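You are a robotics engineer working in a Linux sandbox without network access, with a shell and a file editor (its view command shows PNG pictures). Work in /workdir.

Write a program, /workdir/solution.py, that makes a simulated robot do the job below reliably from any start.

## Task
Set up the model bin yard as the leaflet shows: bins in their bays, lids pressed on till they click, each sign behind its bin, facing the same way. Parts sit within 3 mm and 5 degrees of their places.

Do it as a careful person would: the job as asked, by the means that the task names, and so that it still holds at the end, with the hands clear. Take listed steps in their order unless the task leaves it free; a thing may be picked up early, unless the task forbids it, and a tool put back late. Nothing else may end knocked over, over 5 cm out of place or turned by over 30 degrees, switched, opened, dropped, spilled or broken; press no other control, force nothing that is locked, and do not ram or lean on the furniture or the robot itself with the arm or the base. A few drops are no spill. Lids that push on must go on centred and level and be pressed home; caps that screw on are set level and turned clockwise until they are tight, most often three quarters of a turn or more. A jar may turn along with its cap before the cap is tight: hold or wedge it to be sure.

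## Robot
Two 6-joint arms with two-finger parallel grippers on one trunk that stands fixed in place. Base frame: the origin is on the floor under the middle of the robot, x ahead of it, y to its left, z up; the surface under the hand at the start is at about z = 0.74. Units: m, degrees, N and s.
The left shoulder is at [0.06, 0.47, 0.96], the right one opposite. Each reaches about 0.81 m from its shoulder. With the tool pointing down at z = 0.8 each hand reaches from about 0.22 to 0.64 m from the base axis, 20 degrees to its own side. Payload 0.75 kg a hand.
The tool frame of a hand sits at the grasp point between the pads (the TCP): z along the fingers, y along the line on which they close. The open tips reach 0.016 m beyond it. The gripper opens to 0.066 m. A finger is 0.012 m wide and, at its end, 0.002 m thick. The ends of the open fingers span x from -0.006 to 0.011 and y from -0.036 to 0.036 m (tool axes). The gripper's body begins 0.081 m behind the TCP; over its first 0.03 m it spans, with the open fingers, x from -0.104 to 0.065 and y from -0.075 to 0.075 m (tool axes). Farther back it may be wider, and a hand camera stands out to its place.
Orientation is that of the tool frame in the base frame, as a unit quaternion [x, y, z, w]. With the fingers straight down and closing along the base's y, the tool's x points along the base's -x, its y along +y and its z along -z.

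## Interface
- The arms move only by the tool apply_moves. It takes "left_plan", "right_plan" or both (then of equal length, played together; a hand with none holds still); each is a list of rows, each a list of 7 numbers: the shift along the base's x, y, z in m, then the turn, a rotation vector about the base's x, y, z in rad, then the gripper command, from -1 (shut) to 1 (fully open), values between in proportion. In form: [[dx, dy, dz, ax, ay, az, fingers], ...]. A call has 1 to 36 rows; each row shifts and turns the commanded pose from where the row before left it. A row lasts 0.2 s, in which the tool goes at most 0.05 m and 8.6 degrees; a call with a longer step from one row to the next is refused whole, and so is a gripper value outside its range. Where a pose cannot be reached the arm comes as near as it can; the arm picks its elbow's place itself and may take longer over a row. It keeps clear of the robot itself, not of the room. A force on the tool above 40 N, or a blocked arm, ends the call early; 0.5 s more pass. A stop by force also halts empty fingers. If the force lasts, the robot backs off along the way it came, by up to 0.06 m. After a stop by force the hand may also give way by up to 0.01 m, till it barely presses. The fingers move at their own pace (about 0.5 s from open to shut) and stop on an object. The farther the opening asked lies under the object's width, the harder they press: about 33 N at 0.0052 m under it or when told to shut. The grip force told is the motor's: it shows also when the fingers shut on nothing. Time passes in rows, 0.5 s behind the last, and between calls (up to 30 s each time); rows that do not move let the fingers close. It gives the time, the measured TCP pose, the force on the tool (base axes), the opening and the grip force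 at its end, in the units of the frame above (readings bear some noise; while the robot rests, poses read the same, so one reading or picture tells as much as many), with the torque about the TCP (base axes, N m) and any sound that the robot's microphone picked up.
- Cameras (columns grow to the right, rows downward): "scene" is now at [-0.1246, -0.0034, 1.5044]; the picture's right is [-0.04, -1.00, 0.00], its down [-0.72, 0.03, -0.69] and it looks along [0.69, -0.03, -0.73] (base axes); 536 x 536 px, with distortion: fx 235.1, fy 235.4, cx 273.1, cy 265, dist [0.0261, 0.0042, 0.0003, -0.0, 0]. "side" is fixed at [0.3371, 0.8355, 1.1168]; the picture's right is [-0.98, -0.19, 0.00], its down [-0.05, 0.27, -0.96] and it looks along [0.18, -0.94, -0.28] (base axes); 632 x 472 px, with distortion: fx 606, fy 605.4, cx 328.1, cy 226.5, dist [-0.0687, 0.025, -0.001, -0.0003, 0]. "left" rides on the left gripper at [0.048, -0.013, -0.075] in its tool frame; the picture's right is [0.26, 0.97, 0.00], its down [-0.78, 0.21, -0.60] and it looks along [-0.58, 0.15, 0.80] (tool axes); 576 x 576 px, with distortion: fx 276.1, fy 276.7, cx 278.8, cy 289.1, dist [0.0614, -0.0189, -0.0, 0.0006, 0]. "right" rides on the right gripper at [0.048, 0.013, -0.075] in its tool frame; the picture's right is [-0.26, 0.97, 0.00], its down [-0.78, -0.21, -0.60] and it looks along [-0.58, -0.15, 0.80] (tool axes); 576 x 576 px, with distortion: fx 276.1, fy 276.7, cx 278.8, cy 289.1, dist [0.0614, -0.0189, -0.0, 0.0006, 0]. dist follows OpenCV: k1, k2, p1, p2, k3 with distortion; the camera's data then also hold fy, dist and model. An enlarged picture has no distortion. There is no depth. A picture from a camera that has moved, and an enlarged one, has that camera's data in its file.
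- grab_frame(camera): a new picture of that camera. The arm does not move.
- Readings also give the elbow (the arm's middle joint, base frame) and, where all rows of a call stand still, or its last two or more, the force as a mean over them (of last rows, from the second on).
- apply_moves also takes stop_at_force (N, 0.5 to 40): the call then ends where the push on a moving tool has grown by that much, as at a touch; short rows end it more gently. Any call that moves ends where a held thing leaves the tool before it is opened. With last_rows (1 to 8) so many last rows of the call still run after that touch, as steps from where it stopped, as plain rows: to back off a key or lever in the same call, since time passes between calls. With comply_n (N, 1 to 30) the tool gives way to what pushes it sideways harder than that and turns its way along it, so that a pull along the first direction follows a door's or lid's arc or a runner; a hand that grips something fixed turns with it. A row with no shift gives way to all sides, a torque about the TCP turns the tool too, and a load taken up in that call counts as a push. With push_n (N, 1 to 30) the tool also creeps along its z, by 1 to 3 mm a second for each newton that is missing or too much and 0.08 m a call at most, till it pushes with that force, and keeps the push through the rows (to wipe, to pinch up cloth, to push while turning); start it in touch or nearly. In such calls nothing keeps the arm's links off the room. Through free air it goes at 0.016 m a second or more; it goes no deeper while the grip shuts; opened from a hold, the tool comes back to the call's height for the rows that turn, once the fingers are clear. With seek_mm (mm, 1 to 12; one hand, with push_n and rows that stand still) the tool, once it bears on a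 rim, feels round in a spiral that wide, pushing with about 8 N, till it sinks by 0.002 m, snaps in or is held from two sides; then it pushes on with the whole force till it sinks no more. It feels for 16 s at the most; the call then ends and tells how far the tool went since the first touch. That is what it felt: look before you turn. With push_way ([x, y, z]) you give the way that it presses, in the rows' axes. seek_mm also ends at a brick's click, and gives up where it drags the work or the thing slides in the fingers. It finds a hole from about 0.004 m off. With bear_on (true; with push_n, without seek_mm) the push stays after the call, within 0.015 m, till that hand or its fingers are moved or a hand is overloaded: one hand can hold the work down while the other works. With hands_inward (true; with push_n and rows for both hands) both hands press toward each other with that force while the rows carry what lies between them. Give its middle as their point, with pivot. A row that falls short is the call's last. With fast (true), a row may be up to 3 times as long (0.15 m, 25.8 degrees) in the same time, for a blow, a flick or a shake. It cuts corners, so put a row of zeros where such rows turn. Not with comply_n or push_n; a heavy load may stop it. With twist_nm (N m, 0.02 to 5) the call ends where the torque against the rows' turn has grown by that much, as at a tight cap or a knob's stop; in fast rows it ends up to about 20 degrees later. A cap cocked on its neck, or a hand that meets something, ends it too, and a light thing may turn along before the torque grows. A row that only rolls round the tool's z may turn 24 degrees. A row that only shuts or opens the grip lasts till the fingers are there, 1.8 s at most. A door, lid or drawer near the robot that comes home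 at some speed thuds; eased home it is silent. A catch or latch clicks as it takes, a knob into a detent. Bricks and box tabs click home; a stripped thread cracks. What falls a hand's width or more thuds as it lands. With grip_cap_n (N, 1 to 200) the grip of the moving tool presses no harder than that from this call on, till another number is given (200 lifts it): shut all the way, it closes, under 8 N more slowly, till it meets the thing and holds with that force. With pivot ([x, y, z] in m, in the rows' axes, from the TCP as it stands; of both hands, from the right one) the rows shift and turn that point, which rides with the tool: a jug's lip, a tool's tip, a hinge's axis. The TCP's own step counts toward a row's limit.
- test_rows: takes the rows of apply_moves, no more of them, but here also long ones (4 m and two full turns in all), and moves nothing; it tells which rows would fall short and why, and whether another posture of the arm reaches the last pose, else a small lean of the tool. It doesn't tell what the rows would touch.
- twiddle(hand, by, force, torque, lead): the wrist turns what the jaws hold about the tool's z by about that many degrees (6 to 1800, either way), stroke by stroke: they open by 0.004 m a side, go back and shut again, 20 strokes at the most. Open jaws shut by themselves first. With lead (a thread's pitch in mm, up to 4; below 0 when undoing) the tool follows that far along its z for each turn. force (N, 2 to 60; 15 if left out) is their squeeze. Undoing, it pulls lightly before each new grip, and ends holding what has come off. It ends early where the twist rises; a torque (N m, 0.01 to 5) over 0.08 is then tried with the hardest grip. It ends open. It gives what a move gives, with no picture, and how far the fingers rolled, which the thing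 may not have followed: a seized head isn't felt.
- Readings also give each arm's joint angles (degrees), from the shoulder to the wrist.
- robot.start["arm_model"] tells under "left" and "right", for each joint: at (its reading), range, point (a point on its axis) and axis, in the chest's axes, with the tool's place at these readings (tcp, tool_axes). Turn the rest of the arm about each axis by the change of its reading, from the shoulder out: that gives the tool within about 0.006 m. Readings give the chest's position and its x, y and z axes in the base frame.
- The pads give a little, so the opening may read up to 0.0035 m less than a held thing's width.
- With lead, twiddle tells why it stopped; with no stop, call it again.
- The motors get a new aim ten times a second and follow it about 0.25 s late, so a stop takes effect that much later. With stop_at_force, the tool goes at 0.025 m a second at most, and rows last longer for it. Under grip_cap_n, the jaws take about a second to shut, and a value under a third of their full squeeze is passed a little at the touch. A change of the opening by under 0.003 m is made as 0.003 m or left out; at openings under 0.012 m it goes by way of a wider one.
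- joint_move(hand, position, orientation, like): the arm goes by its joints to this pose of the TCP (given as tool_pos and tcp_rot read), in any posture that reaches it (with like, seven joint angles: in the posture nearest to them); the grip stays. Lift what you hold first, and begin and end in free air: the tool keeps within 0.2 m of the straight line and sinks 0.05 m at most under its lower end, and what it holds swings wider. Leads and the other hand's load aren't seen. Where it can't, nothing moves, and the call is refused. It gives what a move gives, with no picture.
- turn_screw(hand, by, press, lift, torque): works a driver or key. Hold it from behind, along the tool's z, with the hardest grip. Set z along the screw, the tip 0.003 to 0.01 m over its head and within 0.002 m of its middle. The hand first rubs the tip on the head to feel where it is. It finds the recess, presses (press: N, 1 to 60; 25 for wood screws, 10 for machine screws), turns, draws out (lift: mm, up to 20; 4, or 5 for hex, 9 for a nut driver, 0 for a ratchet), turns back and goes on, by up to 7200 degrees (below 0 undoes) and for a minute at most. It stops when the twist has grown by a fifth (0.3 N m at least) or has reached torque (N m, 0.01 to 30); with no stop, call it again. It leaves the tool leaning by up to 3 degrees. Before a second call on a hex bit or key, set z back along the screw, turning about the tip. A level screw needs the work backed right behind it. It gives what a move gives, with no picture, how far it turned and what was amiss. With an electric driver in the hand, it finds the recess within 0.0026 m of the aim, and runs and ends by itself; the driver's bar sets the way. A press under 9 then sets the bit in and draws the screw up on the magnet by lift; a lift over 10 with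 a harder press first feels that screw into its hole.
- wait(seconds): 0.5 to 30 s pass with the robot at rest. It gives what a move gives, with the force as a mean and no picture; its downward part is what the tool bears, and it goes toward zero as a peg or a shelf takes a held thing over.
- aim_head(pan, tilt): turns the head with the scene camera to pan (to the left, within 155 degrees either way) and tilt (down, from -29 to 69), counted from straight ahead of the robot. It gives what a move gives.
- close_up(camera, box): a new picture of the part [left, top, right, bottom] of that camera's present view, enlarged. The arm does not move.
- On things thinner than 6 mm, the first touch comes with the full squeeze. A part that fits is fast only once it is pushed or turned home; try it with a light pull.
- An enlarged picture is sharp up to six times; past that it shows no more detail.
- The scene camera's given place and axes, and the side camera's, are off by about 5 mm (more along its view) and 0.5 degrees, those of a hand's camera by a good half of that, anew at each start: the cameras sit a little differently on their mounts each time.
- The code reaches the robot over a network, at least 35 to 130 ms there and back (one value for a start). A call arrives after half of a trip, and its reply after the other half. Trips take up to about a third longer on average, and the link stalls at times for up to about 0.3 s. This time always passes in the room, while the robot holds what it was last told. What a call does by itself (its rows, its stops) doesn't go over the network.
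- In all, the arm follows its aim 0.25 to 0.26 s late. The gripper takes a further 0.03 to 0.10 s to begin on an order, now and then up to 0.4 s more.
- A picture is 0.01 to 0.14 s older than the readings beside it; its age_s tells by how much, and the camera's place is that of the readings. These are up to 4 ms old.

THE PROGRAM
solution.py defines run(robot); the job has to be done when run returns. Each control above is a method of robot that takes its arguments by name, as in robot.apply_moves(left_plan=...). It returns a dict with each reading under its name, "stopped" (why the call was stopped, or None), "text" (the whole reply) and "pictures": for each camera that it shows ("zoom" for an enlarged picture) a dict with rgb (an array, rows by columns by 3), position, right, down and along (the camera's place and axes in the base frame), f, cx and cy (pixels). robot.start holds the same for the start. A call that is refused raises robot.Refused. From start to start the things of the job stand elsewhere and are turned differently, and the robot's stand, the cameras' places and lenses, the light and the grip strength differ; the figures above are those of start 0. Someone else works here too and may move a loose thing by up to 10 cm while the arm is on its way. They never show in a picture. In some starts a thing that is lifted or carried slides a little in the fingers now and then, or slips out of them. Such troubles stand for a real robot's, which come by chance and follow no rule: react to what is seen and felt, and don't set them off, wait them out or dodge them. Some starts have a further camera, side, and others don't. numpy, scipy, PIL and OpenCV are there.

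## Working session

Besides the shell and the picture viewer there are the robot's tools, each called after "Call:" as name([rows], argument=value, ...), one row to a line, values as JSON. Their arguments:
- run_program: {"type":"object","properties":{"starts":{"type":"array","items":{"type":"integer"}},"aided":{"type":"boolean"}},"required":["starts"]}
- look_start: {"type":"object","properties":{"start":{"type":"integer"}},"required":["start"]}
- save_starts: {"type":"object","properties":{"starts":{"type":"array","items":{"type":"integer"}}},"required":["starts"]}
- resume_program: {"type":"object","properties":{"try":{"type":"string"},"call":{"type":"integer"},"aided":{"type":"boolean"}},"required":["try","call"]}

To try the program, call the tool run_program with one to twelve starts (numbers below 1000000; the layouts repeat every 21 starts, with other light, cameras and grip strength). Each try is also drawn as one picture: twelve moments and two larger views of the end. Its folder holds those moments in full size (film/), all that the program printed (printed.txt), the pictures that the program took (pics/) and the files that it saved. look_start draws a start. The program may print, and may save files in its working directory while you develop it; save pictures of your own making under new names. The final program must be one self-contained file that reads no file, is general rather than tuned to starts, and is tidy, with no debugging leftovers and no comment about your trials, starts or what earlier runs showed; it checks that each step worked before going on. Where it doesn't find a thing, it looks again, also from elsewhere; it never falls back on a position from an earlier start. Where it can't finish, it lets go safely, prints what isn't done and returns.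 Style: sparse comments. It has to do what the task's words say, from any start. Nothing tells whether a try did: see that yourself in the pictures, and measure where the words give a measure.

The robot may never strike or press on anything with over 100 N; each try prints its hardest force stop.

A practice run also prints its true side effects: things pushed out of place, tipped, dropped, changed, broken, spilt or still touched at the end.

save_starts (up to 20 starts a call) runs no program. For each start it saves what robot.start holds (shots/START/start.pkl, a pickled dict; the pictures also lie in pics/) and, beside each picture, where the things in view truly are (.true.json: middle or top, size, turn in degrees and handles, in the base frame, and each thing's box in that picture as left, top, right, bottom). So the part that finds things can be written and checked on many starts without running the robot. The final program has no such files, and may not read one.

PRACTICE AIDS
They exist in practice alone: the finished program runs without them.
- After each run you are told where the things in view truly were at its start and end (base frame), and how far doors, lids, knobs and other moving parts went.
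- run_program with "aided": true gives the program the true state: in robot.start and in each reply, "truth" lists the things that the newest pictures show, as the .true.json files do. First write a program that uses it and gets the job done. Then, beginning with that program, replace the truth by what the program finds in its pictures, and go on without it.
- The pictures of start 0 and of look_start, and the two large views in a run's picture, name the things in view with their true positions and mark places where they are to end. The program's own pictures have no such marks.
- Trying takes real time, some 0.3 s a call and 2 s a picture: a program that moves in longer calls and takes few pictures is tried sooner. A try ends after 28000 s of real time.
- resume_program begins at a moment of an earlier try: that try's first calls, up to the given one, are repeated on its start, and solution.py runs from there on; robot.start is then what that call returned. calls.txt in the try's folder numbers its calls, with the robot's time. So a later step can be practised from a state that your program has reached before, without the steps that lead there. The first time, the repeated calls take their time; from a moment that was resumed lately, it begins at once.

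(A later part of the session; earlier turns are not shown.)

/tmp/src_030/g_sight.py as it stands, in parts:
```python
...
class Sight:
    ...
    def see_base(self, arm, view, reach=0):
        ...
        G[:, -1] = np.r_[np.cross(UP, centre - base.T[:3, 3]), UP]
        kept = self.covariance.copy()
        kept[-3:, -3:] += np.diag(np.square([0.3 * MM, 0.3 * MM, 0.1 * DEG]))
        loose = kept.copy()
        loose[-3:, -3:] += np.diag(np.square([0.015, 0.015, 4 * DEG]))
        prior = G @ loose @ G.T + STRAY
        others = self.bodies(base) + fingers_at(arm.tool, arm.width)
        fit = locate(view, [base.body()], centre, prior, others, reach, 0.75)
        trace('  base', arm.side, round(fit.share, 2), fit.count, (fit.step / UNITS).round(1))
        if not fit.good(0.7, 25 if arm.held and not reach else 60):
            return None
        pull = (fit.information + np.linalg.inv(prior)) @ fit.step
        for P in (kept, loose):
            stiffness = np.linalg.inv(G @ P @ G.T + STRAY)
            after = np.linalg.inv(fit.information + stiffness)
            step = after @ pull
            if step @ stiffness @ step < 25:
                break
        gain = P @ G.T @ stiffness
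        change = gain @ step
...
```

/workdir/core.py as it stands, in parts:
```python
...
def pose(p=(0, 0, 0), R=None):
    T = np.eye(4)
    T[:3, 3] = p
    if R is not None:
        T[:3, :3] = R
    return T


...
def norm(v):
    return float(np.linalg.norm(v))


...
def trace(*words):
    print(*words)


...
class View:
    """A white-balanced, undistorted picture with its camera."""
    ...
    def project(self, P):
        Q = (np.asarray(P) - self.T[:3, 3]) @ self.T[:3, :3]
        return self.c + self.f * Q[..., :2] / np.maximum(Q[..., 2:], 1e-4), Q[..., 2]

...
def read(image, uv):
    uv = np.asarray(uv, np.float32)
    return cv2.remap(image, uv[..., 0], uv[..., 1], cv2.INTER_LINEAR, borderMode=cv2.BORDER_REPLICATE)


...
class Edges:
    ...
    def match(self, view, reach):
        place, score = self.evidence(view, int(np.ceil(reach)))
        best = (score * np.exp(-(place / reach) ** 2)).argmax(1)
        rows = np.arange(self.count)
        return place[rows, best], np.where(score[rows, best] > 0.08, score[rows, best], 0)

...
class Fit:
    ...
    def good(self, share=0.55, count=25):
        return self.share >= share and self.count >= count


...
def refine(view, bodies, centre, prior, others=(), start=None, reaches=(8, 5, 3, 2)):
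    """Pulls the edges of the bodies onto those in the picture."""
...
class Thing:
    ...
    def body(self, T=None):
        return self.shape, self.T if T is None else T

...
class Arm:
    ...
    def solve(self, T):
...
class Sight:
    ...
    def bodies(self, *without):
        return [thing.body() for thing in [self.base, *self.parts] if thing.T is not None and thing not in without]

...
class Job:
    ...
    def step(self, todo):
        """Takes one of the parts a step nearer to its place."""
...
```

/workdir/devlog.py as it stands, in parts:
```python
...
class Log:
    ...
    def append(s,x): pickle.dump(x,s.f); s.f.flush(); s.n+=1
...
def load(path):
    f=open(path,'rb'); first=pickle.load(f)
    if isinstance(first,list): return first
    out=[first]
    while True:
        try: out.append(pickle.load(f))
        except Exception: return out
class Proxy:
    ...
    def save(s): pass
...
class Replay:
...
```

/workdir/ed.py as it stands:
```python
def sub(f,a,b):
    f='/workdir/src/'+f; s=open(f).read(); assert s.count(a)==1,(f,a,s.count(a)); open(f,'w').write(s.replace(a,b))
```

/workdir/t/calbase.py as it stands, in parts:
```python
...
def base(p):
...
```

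View /tmp/m.png

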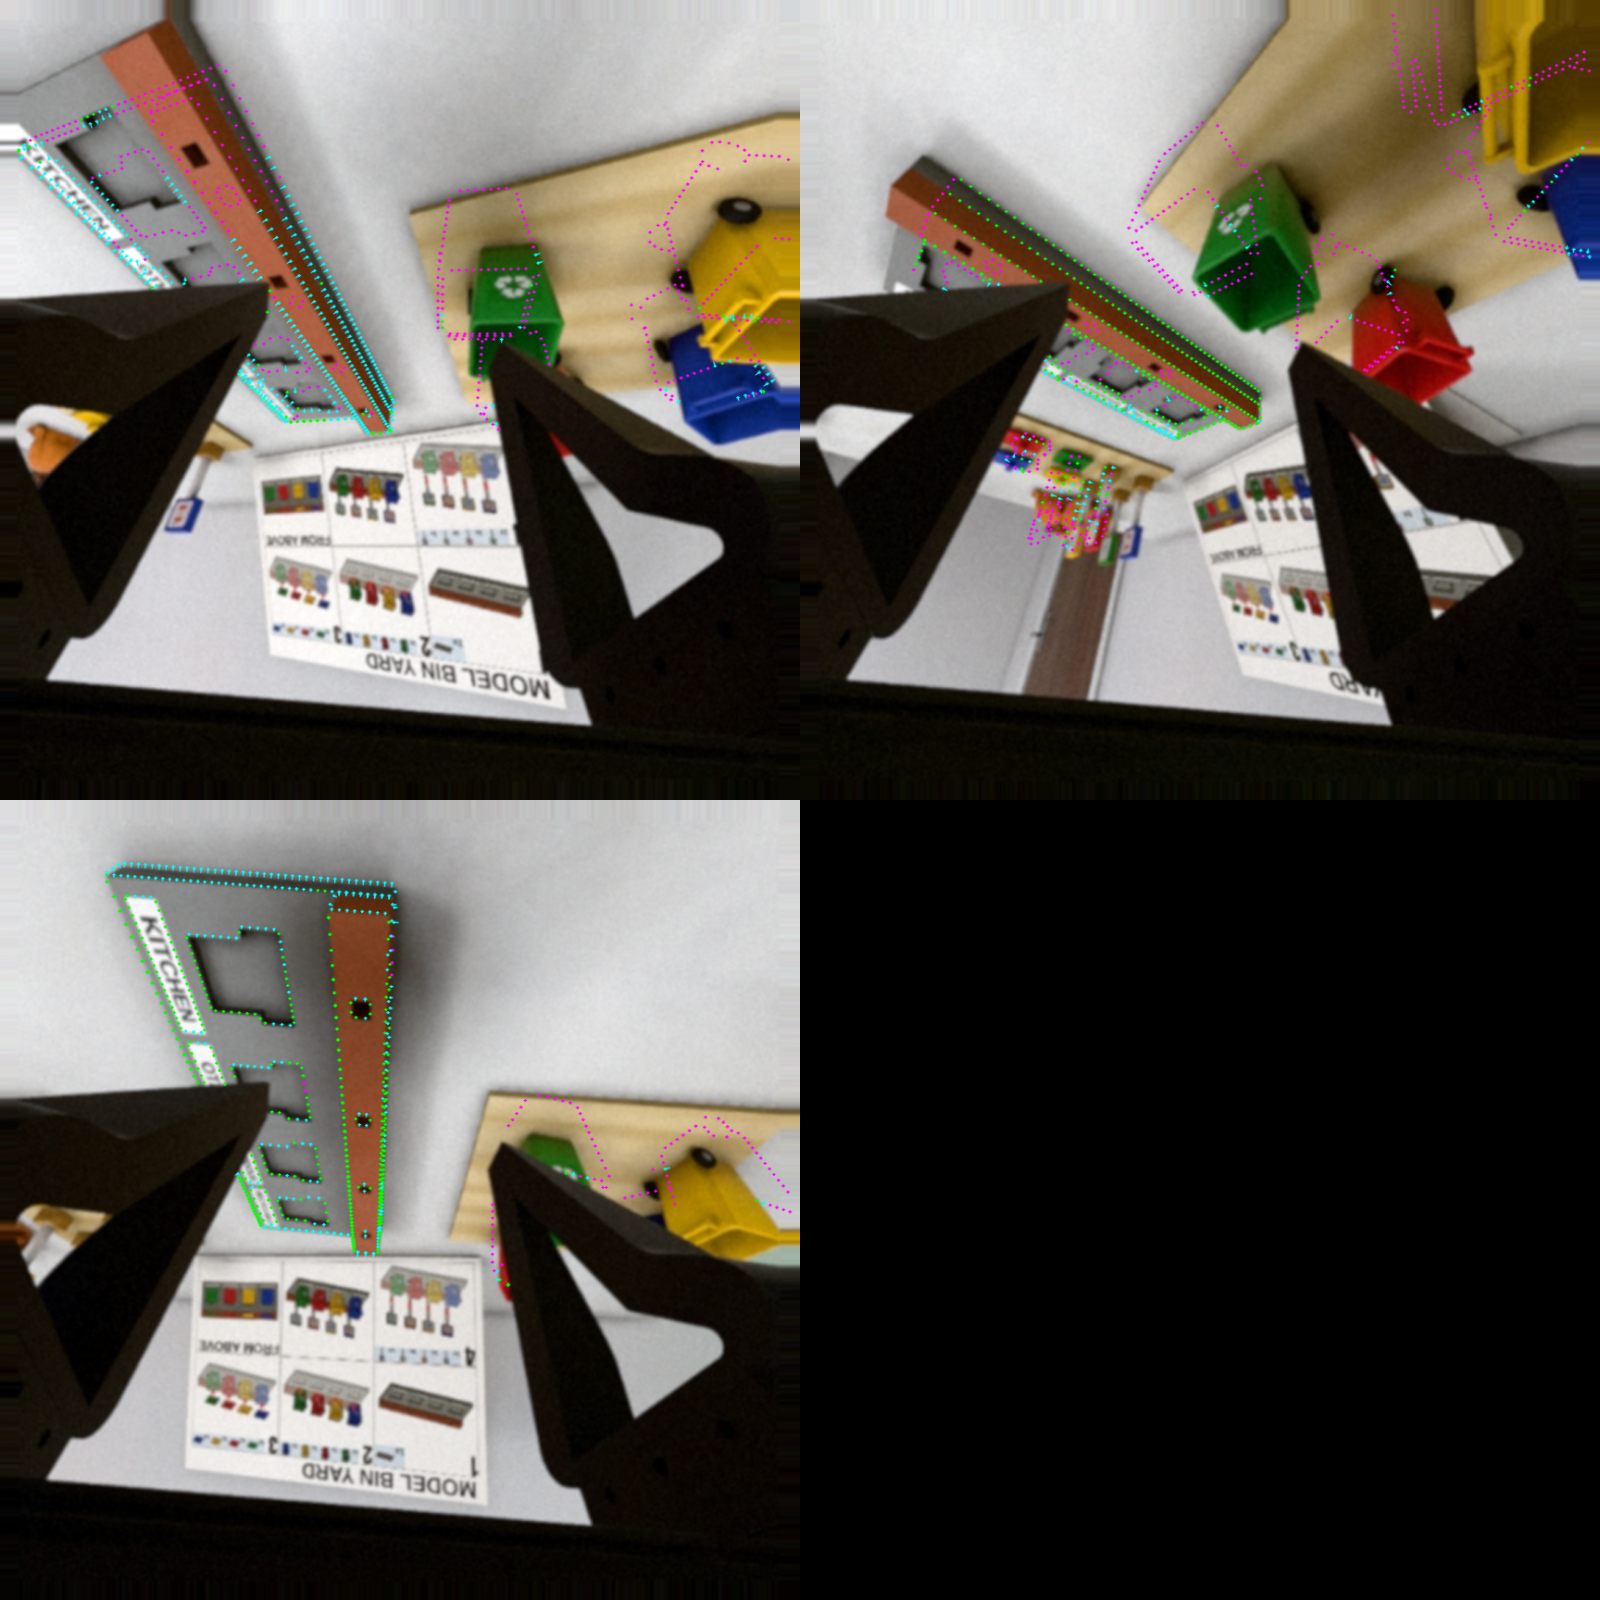

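```bash
cd /workdir && sed -n 18,96p src/c_fit.py
```

```text
    return pose(centre + step[:3] - R @ centre, R)


def spread(shift, rise, lean, yaw):
    """Covariance of a pose from its uncertainties in mm and degrees."""
    return np.diag(np.square([shift * MM, shift * MM, rise * MM, lean * DEG, lean * DEG, yaw * DEG]))


def refine(view, bodies, centre, prior, others=(), start=None, reaches=(8, 5, 3, 2)):
    """Pulls the edges of the bodies onto those in the picture."""
    D = np.eye(4) if start is None else start
    stiffness = np.linalg.inv(prior)
    fit = Fit(D, centre)
    for reach in reaches:
        here = at(D, centre)
        edges = Edges(view, [(shape, D @ T) for shape, T in bodies], others)
        if edges.count < 8:
            return Fit(D, centre)
        offset, trust = edges.match(view, reach)
        _, which, many = np.unique(np.c_[edges.body, edges.a, edges.b], axis=0, return_inverse=True, return_counts=True)
        # points on one edge err together
        trust = trust / (0.25 + 0.04 * many[which.ravel()])
        J, step = edges.slopes(view, here), np.zeros(6)
        for width in np.geomspace(reach, max(0.7, reach / 4), 6):
            w = trust / (1 + ((offset - J @ step) / width) ** 2) ** 2
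            information = J.T @ (J * w[:, None])
            step = np.linalg.solve(information + stiffness, J.T @ (w * offset) - stiffness @ fit.step)
        D = about(here, step) @ D
        hit = (np.abs(offset - J @ step) < np.maximum(1.2, 0.5 * MM * view.f[0] / edges.depth)) & (trust > 0)
        fit = Fit(D, centre, float(hit.mean()), int(hit.sum()), information)
    return fit


def slide(view, bodies, centre, reach, others):
    """Rough matches by colour, from sliding the outlines over the picture."""
    eye = view.T[:3, 3]
    edges = Edges(view, bodies, others, spacing=8)
    if edges.count < 8:
        return []
    kinds = edges.kind
    use = np.flatnonzero([kind in (*TINTS, *GREYS, 'black') for kind in kinds])
    if len(use) < 6:
        return []
    use = use[np.linspace(0, len(use) - 1, min(len(use), 140)).astype(int)]
    stride = max(2.0, reach / 14)
    grid = np.arange(-reach, reach + 0.1, stride)
    shifts = np.array(list(itertools.product(grid, grid)))
    sight = (centre - eye) / norm(centre - eye)
    middle = view.project(centre)[0]
    turns = np.array([turn(np.cross(sight, ray / norm(ray))) for ray in view.ray(middle + shifts)])
    found = []
    for roll, far in itertools.product((-4 * DEG, 0, 4 * DEG), (0.94, 1, 1.06)):
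        D = about(centre, np.r_[(far - 1) * (centre - eye), roll * sight])
        uv = view.project(eye + np.einsum('sij,pj->spi', turns, at(D, edges.P[use]) - eye))[0]
        score = np.zeros(len(shifts))
        for kind in set(kinds[use]):
            k = kinds[use] == kind
            out = edges.out[use][k] * (1 + stride)
            score += (read(view.tint(kind), uv[:, k] - out) - read(view.tint(kind), uv[:, k] + out)).sum(1)
        score *= 1 - 0.15 * (shifts ** 2).sum(1) / reach ** 2
        for i in np.argsort(-score)[:12]:
            found.append((score[i] / len(use), shifts[i], pose(eye - turns[i] @ eye, turns[i]) @ D))
    best = []
    for item in sorted(found, key=lambda item: -item[0]):
        if len(best) < 3 and all(norm(item[1] - other[1]) > 2.5 * stride for other in best):
            best.append(item)
    return [D for _, _, D in best]


def locate(view, bodies, centre, prior, others, reach, enough):
    """Like refine, but from a guess that may be off by so many pixels."""
    fits = [refine(view, bodies, centre, prior, others)]
    if reach > 20 or not fits[0].good(enough):
        middle = np.mean([at(T, shape.V).mean(0) for shape, T in bodies], 0)
        if not view.inside(view.project(middle)[0], 60):
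            middle = centre
        starts = [None] + slide(view, bodies, middle, max(reach, 16), others)
        fits += [refine(view, bodies, centre, prior, others, D, (12, 8, 5, 3, 2)) for D in starts]
    return max(fits, key=lambda fit: fit.count * fit.share)
```

```bash
cd /workdir && sed -n 22,38p runs/032_start8/trace.txt | cut -c1-170; ./py - <<'EOF'
import glob,re,numpy as np
big=[];n=0
for f in sorted(glob.glob('runs/02[3-9]*/trace.txt')+glob.glob('runs/03*/trace.txt')):
    L=open(f).read().split('\n'); n+=1
    for a,b in zip(L,L[1:]):
        m=re.match(r'\[(\d+) \d+s\]   base (\w+) ([\d.]+) (\d+) \[(.*)\]',a)
        if m and '->' in b:
            st=np.array(m[5].split(),float)
            if np.linalg.norm(st[:2])>28 or (np.linalg.norm(st[:2])>15 and float(m[3])<0.82): big.append((f[5:-10],m[1],m[2],m[3],m[4],st[[0,1,5]],b.split('->')[1][:30]))
print(n,len(big))
for x in big:
    if float(x[3])<0.88 and not x[0].startswith('032_start8'): print(*x)
EOF
```

```text
[12 17s] slide right [-20.     58.     28.333] [ 0.     0.276 -0.961] 22 35
[15 33s]   base right 0.91 571 [-0.   0.7  0.6  0.  -0.1 -0.1]
[15 33s]     -> err[-3.4  5.8  0. ] yaw -0.1 tilt 0.0/0 [-0.9  0.1 -0.4  3.7  0.7 -3.5]
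[17 35s]   base right 0.91 535 [-0.1 -0.2 -0.1  0.1 -0.  -0. ]
[17 35s]     -> err[-3.7  5.9  0. ] yaw -0.1 tilt 0.0/0 [-0.9  0.1 -0.4  3.7  0.7 -3.4]
[20 39s] grip base 0.0312 [-0.8 -1.2  0.3 -0.4  0.   0.6]
[23 42s]   track 0.99 0 err[-3.7  6.  -1. ] yaw 0.1 tilt 0.0/1 0.0305 [  8.9   3.2 -10.4] [ 1.6  3.1 -6.8  2.3  1.6  2.4]
[25 44s]   track 0.98 6 err[-3.8  6.  -1. ] yaw -0.2 tilt 0.0/1 0.0325 [ -5.3 -10.5  -4.1] [ 9.1  3.3 -4.3  1.3  2.6 10. ]
[26 46s]    ! ['stopped in row 7 (right hand): the held thing left the tool; the commanded pose is now the measured one']
[26 46s] TROUBLE the base slipped out
[30 52s]   base right 0.16 119 [-41.8  36.6   0.1  -0.   -0.   -3.9]
[32 56s]   base right 0.57 436 [-43.4  64.6   0.2  -0.   -0.   -8.3]
[34 61s]   base right 0.59 385 [24.5 22.6  0.1  0.   0.  -8.5]
[36 64s]   base right 0.2 98 [ 1.5 13.2 -0.3 -0.   0.  -2.4]
[38 67s]   base right 0.29 157 [-1.1 30.   0.2  0.1 -0.1 -3.1]
[40 71s]   base right 0.8 318 [65.1 28.5  0.1  0.1  0.  -8.5]
[40 71s]     -> err[78.2 -6.3  0. ] yaw 0.4 tilt 0.0/0 [-0.8  0.  -0.4  3.7  0.7 -3.5]
47 16
023_start114 46 right 0.81 369 [-4.6 15.2  6.4]   [-0.1  0.1  0.1  1.5 -1.4 -0
028_start176 31 right 0.84 608 [ 4.3 36.5 -7.6]   [-0.4  0.1 -0.3  3.7  0.6 -3
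```

```bash
cd /workdir && cat > t/alias.py <<'EOF'
"""alias.py run last_call: tries shifted starts at each coarse look at the base"""
import sys,devlog,numpy as np,time
run,last=sys.argv[1],int(sys.argv[2])
rp=devlog.Replay(run)
ns={'__name__':'core'}; exec(compile(open(rp.dir+'/core_used.py').read(),'core_used.py','exec'),ns)
class P:
    def __init__(s): s.start=rp.start; s.Refused=rp.Refused
    def __getattr__(s,name):
        def call(**k):
            if rp.i>=last: raise devlog.End('done')
            return getattr(rp,name)(**k)
        return call
ns['trace']=lambda *a:None; ns['miss']=lambda t:''
loc=ns['locate']
def locate(view,bodies,centre,prior,others,reach,enough):
    fit=loc(view,bodies,centre,prior,others,reach,enough)
    if enough==0.75 and (fit.share<0.88):
        T=fit.D@bodies[0][1]; t=time.process_time()
        fs=[ns['refine'](view,bodies,centre,prior,others,ns['pose'](T[:3,0]*d*1e-3)@fit.D,(12,8,5,3,2)) for d in(-82,-41,41,82)]
        b=max(fs,key=lambda f:f.count*f.share)
        if b.count*b.share>fit.count*fit.share and np.linalg.norm(b.step[:3]-fit.step[:3])>0.005 or len(sys.argv)>3:
            print(run,rp.i,reach,round(fit.share,2),fit.count,(fit.step[:2]*1e3).round(),'->',round(b.share,2),b.count,(b.step[:2]*1e3).round(),round(time.process_time()-t,2))
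    return fit
ns['locate']=locate; ns['print']=lambda *a:None
try: ns['run'](P())
except devlog.End as e: pass
EOF
./py t/alias.py 032_start8 75 v; nproc; for r in 028_start176 023_start114 028_start134 029_start239 030_start260 030_start252 030_start253 030_start254; do (PYTHONPATH=/workdir OMP_NUM_THREADS=1 python3 t/alias.py $r 300 > /tmp/al_$r.txt 2>&1 &) ; done; sleep 200; cat /tmp/al_*.txt; pgrep -f alias.py | wc -l
```

```text
032_start8 30 50 0.16 119 [-42.  37.] -> 0.85 603 [ 5. 38.] 0.29
032_start8 32 50 0.57 436 [-43.  65.] -> 0.99 628 [18. 54.] 0.26
032_start8 34 50 0.59 385 [24. 23.] -> 0.95 581 [-8. 28.] 0.28
032_start8 36 50 0.2 98 [ 1. 13.] -> 0.18 71 [34. 12.] 0.25
032_start8 38 50 0.29 157 [-1. 30.] -> 0.69 242 [84. 47.] 0.25
032_start8 40 50 0.8 318 [65. 29.] -> 0.94 463 [-16.  42.] 0.23
032_start8 43 50 0.7 441 [-43.   9.] -> 0.75 514 [-90.  18.] 0.25
032_start8 45 25 0.77 362 [-1. -7.] -> 0.76 383 [-110.   10.] 0.22
032_start8 70 50 0.79 274 [ 20. -19.] -> 0.74 253 [-16.  -2.] 0.22
2
Traceback (most recent call last):
  File "/workdir/t/alias.py", line 2, in <module>
    import sys,devlog,numpy as np,time
  File "/workdir/devlog.py", line 1, in <module>
    import pickle, glob, sys, cv2, numpy as np, time
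ModuleNotFoundError: No module named 'cv2'
Traceback (most recent call last):
  File "/workdir/t/alias.py", line 2, in <module>
    import sys,devlog,numpy as np,time
  File "/workdir/devlog.py", line 1, in <module>
    import pickle, glob, sys, cv2, numpy as np, time
ModuleNotFoundError: No module named 'cv2'
Traceback (most recent call last):
  File "/workdir/t/alias.py", line 2, in <module>
    import sys,devlog,numpy as np,time
  File "/workdir/devlog.py", line 1, in <module>
    import pickle, glob, sys, cv2, numpy as np, time
ModuleNotFoundError: No module named 'cv2'
Traceback (most recent call last):
  File "/workdir/t/alias.py", line 2, in <module>
    import sys,devlog,numpy as np,time
  File "/workdir/devlog.py", line 1, in <module>
    import pickle, glob, sys, cv2, numpy as np, time
ModuleNotFoundError: No module named 'cv2'
Traceback (most recent call last):
  File "/workdir/t/alias.py", line 2, in <module>
    import sys,devlog,numpy as np,time
  File "/workdir/devlog.py", line 1, in <module>
    import pickle, glob, sys, cv2, numpy as np, time
ModuleNotFoundError: No module named 'cv2'
Traceback (most recent call last):
  File "/workdir/t/alias.py", line 2, in <module>
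    import sys,devlog,numpy as np,time
  File "/workdir/devlog.py", line 1, in <module>
    import pickle, glob, sys, cv2, numpy as np, time
ModuleNotFoundError: No module named 'cv2'
Traceback (most recent call last):
  File "/workdir/t/alias.py", line 2, in <module>
    import sys,devlog,numpy as np,time
  File "/workdir/devlog.py", line 1, in <module>
    import pickle, glob, sys, cv2, numpy as np, time
ModuleNotFoundError: No module named 'cv2'
Traceback (most recent call last):
  File "/workdir/t/alias.py", line 2, in <module>
    import sys,devlog,numpy as np,time
  File "/workdir/devlog.py", line 1, in <module>
    import pickle, glob, sys, cv2, numpy as np, time
ModuleNotFoundError: No module named 'cv2'
0
```

```bash
cd /workdir && ./py - <<'EOF'
from ed import sub
sub('g_sight.py', '''        trace('  base', arm.side, round(fit.share, 2), fit.count, (fit.step / UNITS).round(1))
        if not fit.good(0.7, 25 if arm.held and not reach else 60):
            return None
''','''        if reach and not fit.good(0.88):
            # the bays repeat, so the fit may have slipped along the base
            starts = [pose(base.T[:3, 0] * along * MM) @ fit.D for along in (-82, -41, 41, 82)]
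            fits = [refine(view, [base.body()], centre, prior, others, D, (12, 8, 5, 3, 2)) for D in starts]
            fit = max([fit] + [each for each in fits if each.good(0.84)], key=lambda each: each.count * each.share)
        surprising = fit.step @ np.linalg.solve(prior, fit.step) > 12
        trace('  base', arm.side, round(fit.share, 2), fit.count, (fit.step / UNITS).round(1), 'SURPRISE' * int(surprising))
        if not fit.good(0.84 if surprising else 0.7, 25 if arm.held and not reach else 60):
            return None
''')
EOF
cat > t/chi.py <<'EOF'
"""chi.py run: replays with the present code's see_base judged alongside"""
import sys,devlog,numpy as np,time
for run in sys.argv[1:]:
    rp=devlog.Replay(run)
    ns={'__name__':'core'}; exec(compile(open(rp.dir+'/core_used.py').read(),'core_used.py','exec'),ns)
    class P:
        def __init__(s): s.start=rp.start; s.Refused=rp.Refused
        def __getattr__(s,name): return getattr(rp,name)
    ns['trace']=lambda *a:None; ns['miss']=lambda t:''
    loc=ns['locate']; chis=[]
    def locate(view,bodies,centre,prior,others,reach,enough):
        fit=loc(view,bodies,centre,prior,others,reach,enough)
        if enough==0.75 and fit.good(0.7):
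            chi=fit.step@np.linalg.solve(prior,fit.step); chis.append(chi)
            if chi>8: print(run,rp.i,reach,round(fit.share,2),fit.count,(fit.step/ns['UNITS']).round(1),round(chi,1),flush=True)
        return fit
    ns['locate']=locate; ns['print']=lambda *a:None
    try: ns['run'](P())
    except devlog.End as e: pass
    print(run,len(chis),np.percentile(chis,[50,90,100]).round(1),flush=True)
EOF
(./py t/chi.py 028_start176 029_start239 030_start260 > /tmp/c1.txt 2>&1 &); sleep 3; ./py t/chi.py 030_start252 030_start253 030_start254 > /tmp/c2.txt 2>&1; sleep 20; cat /tmp/c1.txt /tmp/c2.txt
```

```text
028_start176 79 [0.3 1.2 3.5]
029_start239 81 [0.3 1.4 3.1]
030_start252 76 [0.3 0.8 3.1]
030_start253 84 [0.3 1.  2.8]
030_start254 75 [0.2 0.8 1.6]
```

```bash
cd /workdir && sed -i 's/np.linalg.solve(prior, fit.step) > 12/np.linalg.solve(prior, fit.step) > 7/' src/g_sight.py; n=$(grep -n "^\[163 240s\] TAKE" runs/032_start18/trace.txt | head -1 | cut -d: -f1); tail -n +$n runs/032_start18/trace.txt | grep -- "->\|TAKE\|TROUBLE\|!" | head -30 | cut -c1-150; ./py t/rep.py 032_start18 used 166 168 183 187
```

```text
[163 240s] TAKE yellow bin True 0.4845517154654253 [ 0.18  -0.5   -0.847] 0.049
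[166 257s]     -> err[-0.7 -2.9  0.3] yaw 0.3 tilt 86.2/86
[166 257s]     -> err[-0.8 -2.9  0.3] yaw 0.3 tilt 86.3/86
[168 261s]     -> err[-0.7 -2.9  0.2] yaw 0.3 tilt 86.3/86
[168 261s]     -> err[-0.6 -2.9  0.2] yaw 0.3 tilt 86.3/86
[171 266s] TROUBLE the yellow bin is not where it was 
[180 279s]     -> err[-1.4 -2.8  0. ] yaw 0.1 tilt 0.0/0 [-0.1  0.   0.3 -0.8 -0.7 -2.1]
[180 279s] TAKE yellow bin True 6.099153754302829 [ 0.17  -0.574 -0.801] 0.049
[182 294s]     -> err[-0.3 -3.5 -0.5] yaw 0.3 tilt 85.3/86
[184 296s]     -> err[-0.6 -3.4 -0.7] yaw 0.3 tilt 85.2/86
[187 299s]     -> err[-0.5 -3.4 -0.8] yaw 0.4 tilt 85.2/86
[190 301s]     -> err[-0.6 -3.4 -0.6] yaw 0.4 tilt 85.1/86
[193 304s]     -> err[-0.4 -3.4 -0.7] yaw 0.4 tilt 85.2/86
[195 306s] TROUBLE the hand does not settle before the yellow bin 
[204 318s]     -> err[-0.8 -3.   0. ] yaw 0.1 tilt 0.0/0 [-0.1 -0.   0.3 -0.8 -0.7 -2.1]
[204 318s] TAKE yellow bin True 1.2581389099295226 [ 0.126 -0.423 -0.897] 0.04833333333333334
[206 326s] TROUBLE the yellow bin is not where it was 
[215 340s]     -> err[-1.  -2.8  0. ] yaw 0.1 tilt 0.0/0 [-0.1 -0.   0.3 -0.8 -0.7 -2.1]
[215 340s] TAKE yellow bin True -1.8601201932756029 [ 0.17  -0.574 -0.801] 0.049
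[217 356s]     -> err[-0.3 -3.3 -0.9] yaw -0.1 tilt 85.3/86
[219 358s]     -> err[-0.3 -3.3 -0.8] yaw 0.1 tilt 85.3/86
[222 361s]     -> err[-0.6 -3.1 -0.7] yaw 0.1 tilt 85.2/86
[225 363s]     -> err[-0.4 -3.1 -0.9] yaw -0.0 tilt 85.2/86
[228 366s]     -> err[-0.4 -3.  -0.6] yaw -0.0 tilt 85.2/86
[230 368s] TROUBLE the hand does not settle before the yellow bin 
[239 380s]     -> err[-1.2 -2.8  0. ] yaw 0.1 tilt 0.0/0 [-0.1 -0.   0.3 -0.8 -0.8 -2.1]
[239 380s] TAKE yellow bin True -5.10197863277065 [ 0.207 -0.611 -0.764] 0.04942670329642684
[241 388s]     -> err[-0.5 -3.5 -0.7] yaw -0.1 tilt 85.3/86
[243 391s]     -> err[-0.7 -3.2 -1. ] yaw -0.1 tilt 85.3/86
[246 393s]     -> err[-0.7 -3.2 -0.5] yaw -0.1 tilt 85.3/86
the yellow bin was dropped on purpose
the yellow bin is not where it was
done
```

View /tmp/m.png

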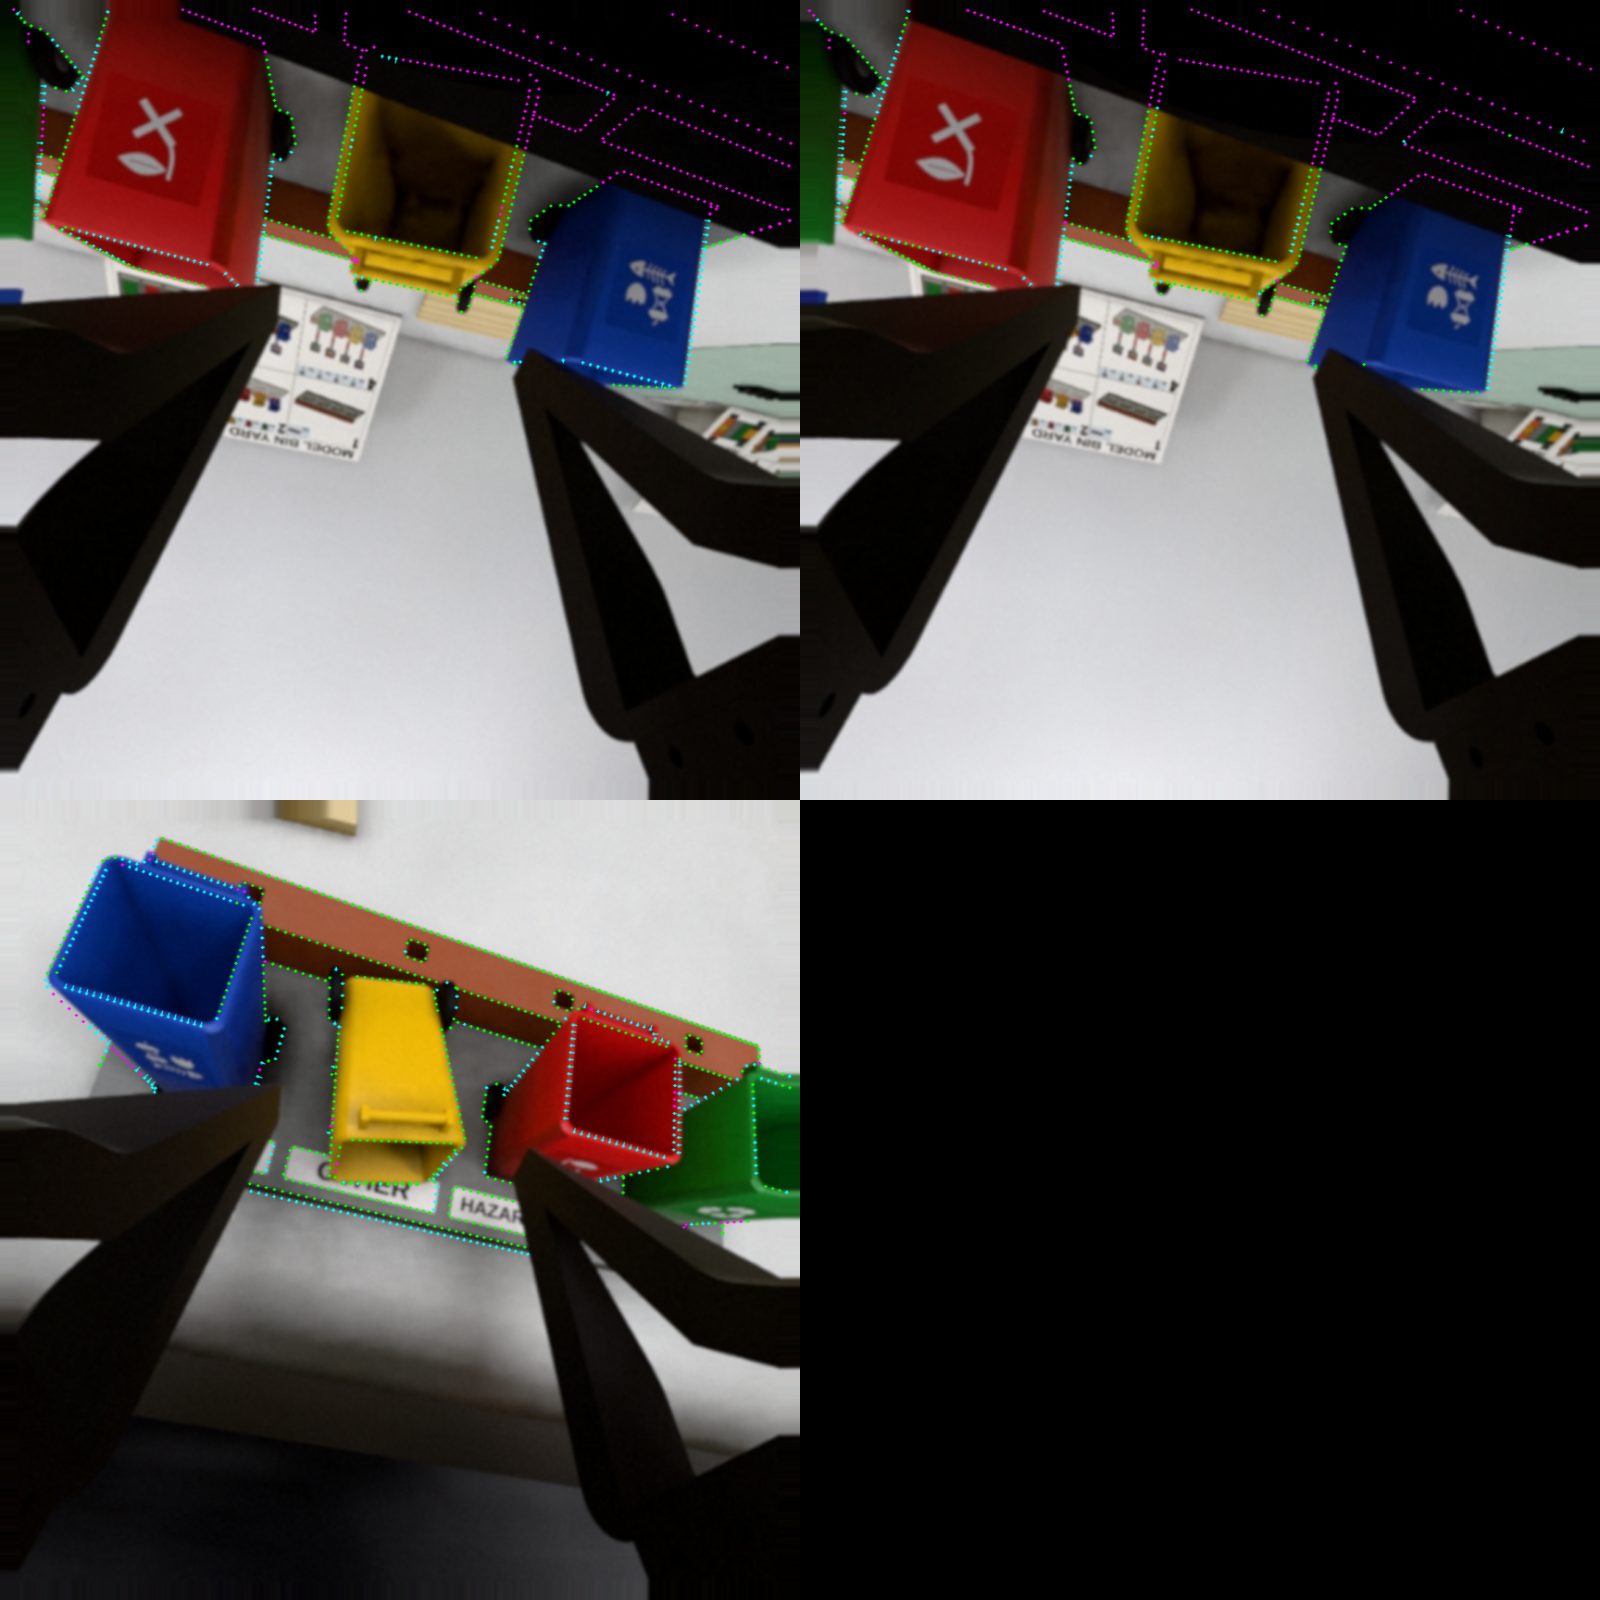

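```bash
cd /workdir && ./py - <<'EOF'
import devlog,numpy as np
from core import *
c=devlog.load('runs/032_start18/calls.pkl')
for i in list(range(164,171))+list(range(181,196)):
    n,k,r=c[i]
    if n=='apply_moves':
        P=np.array(k['left_plan']); R=Rotation.from_quat(r['left_tcp_rot']).as_matrix()
        print(i,len(P),(P[:,:3].sum(0)*1e3).round(1),r['left_tool_pos'],R[:,2].round(2),R[:,0].round(2),r['left_ft_force'],r['left_joint angles'] if 'left_joint angles' in r else '',r['stopped'])
print(c[186][2]['text'][-900:])
EOF
```

```text
164 1 [0. 0. 0.] [0.3218, 0.2166, 0.9226] [-0.01  0.03 -1.  ] [-0.68  0.73  0.02] [0.2, -1.6, 2.1] [44.6, 7.4, 0.0, 107.7, -0.9, 66.3, -2.0] None
165 23 [ -77.2  -21.9 -113.4] [0.2489, 0.1883, 0.848] [ 0.85  0.03 -0.53] [-0.53  0.01 -0.85] [-0.6, -1.2, 2.8] [86.0, 19.2, 0.0, 134.5, -76.1, 60.5, 147.7] None
167 4 [  4.7   2.1 -35.3] [0.2496, 0.1887, 0.8467] [ 0.84  0.02 -0.53] [-0.54  0.02 -0.84] [0.1, -3.0, 0.5] [85.8, 19.3, 0.0, 134.9, -76.9, 60.0, 148.1] None
169 4 [  2.3  -2.8 -32.7] [0.2494, 0.1889, 0.8451] [ 0.85  0.02 -0.53] [-0.53  0.01 -0.85] [0.2, 5.7, 3.8] [85.9, 19.7, 0.0, 134.8, -77.1, 60.1, 148.8] None
170 4 [  2.2   0.9 -32.2] [0.2493, 0.1888, 0.8449] [ 0.85  0.02 -0.53] [-0.53  0.01 -0.85] [-0.2, 4.1, 1.6] [85.9, 19.7, 0.0, 134.8, -76.9, 60.1, 148.6] None
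181 22 [ -88.8  -19.1 -107.7] [0.2424, 0.1917, 0.8562] [ 0.77  0.03 -0.64] [ 0.64 -0.01  0.77] [-0.2, -1.3, 2.5] [84.1, 13.1, 0.0, 134.8, -68.6, 55.1, -42.4] None
183 4 [  9.8  -2.9 -46.9] [0.2426, 0.1914, 0.8552] [ 0.77  0.03 -0.64] [ 0.64 -0.02  0.77] [-0.4, -1.3, 3.4] [84.0, 13.3, 0.0, 134.9, -69.0, 54.9, -42.2] None
185 4 [  7.6  -4.9 -45.2] [0.2428, 0.1915, 0.8545] [ 0.76  0.02 -0.65] [ 0.65 -0.02  0.76] [-0.4, 1.0, 3.3] [83.9, 13.3, 0.0, 134.9, -69.1, 54.8, -42.1] None
186 4 [  7.3  -3.9 -44.7] [0.2428, 0.1915, 0.8544] [ 0.76  0.02 -0.65] [ 0.65 -0.02  0.76] [-2.1, 2.2, 2.5] [83.9, 13.3, 0.0, 134.9, -69.1, 54.8, -42.1] None
188 4 [  7.3  -2.6 -45.3] [0.2428, 0.1915, 0.8543] [ 0.76  0.03 -0.65] [ 0.65 -0.01  0.76] [-1.3, 1.2, 2.2] [83.9, 13.4, 0.0, 134.9, -69.1, 54.8, -42.1] None
189 4 [  7.3  -3.4 -44.8] [0.2428, 0.1915, 0.8543] [ 0.76  0.03 -0.65] [ 0.65 -0.01  0.76] [0.5, 1.4, 2.8] [83.9, 13.4, 0.0, 134.9, -69.1, 54.8, -42.1] None
191 4 [  6.8  -0.  -45.7] [0.2428, 0.1915, 0.8542] [ 0.76  0.03 -0.65] [ 0.65 -0.01  0.76] [0.2, 1.4, 2.8] [83.9, 13.4, 0.0, 134.9, -69.1, 54.8, -42.1] None
192 4 [  7.5  -5.1 -43.8] [0.2423, 0.1916, 0.8539] [ 0.76  0.03 -0.65] [ 0.65 -0.02  0.76] [0.8, 3.8, 1.7] [84.0, 13.4, 0.0, 134.9, -68.9, 54.8, -42.1] None
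194 4 [  7.6  -0.5 -45.3] [0.2423, 0.1914, 0.8539] [ 0.76  0.03 -0.65] [ 0.65 -0.01  0.76] [0.2, 3.4, 2.8] [84.0, 13.5, 0.0, 134.8, -68.9, 54.8, -42.1] None
195 4 [  8.1  -5.  -43.7] [0.2423, 0.1906, 0.854] [ 0.77  0.02 -0.64] [ 0.64 -0.01  0.77] [0.0, 3.6, 2.6] [84.1, 13.5, 0.0, 134.8, -69.3, 54.8, -41.3] None
44]
left_tcp_rot: [0.907, -0.002, 0.421, -0.014]
left_ft_force: [-2.1, 2.2, 2.5]
left_ft_torque: [0.09, -0.1, 0.13]
left_gripper_width: 0.066
left_grip_force: 0.0
left_joint angles: [83.9, 13.3, 0.0, 134.9, -69.1, 54.8, -42.1]
left_elbow: [0.0728, 0.344, 1.2377]
left hand out of reach, approached as far as the arm can: row 2 (row 2: the arm would meet the robot's body; short by 0.013 m and 1.0 degrees)
right_tool_pos: [0.3273, -0.4944, 1.0524]
right_tcp_rot: [0.001, 1.0, -0.005, 0.004]
right_ft_force: [0.8, -0.5, -1.0]
right_ft_torque: [-0.01, -0.04, 0.01]
right_gripper_width: 0.066
right_grip_force: 0.1
right_joint angles: [-4.8, -17.4, 0.0, 109.7, -0.5, 87.3, -4.8]
right_elbow: [0.027, -0.467, 1.2639]
left joints allow a turn about the tool's z of: [40.0, 0.0]
chest position: [0.0, 0.0002, 0.96]
chest axes: [[1.0, 0.0, 0.0], [0.0, 1.0, 0.0], [0.0, 0.0, 1.0]]
head pan, tilt: [7.3, 43.8]
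```

View /workdir/start0/pics/000_side.png

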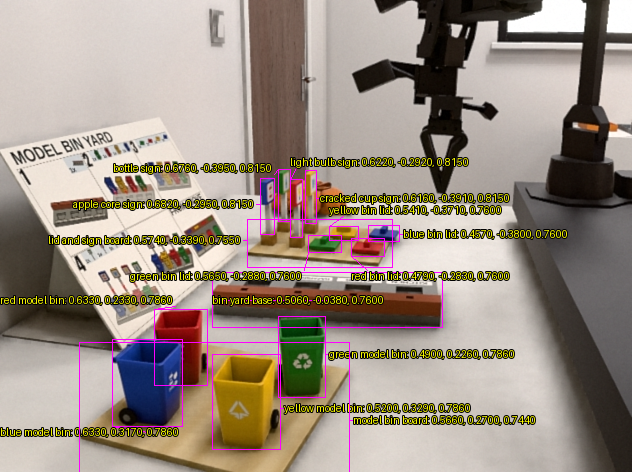

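```bash
cd /workdir && ./py - <<'EOF'
import pickle,numpy as np,cv2
from core import *
from PIL import Image
ims=[]
for s in (0,7):
    st=pickle.load(open(f'shots/{s}/start.pkl','rb'))
    for k in ('scene','side'):
        if k not in st['pictures']: continue
        v=View(st['pictures'][k]); im=np.clip(v.raw*1.6,0,255).astype(np.uint8).copy()
        for (x,z,c) in ((0.2,0.83,(255,0,0)),(0.18,0.85,(0,255,0)),(0.16,0.81,(0,128,255)),(0.2,0.74,(255,255,0))):
            P=np.array([[x,y,z] for y in np.arange(-0.7,0.61,0.05)]); uv,d=v.project(P)
            for p in uv[d>0.05]: cv2.circle(im,tuple(map(int,p)),1,c,-1)
        ims.append(im)
W=Image.new('RGB',(1300,1100))
for j,im in enumerate(ims): W.paste(Image.fromarray(im),((j%2)*600,(j//2)*550))
W.save('/tmp/m.png')
EOF
```

```text
(no output)
```

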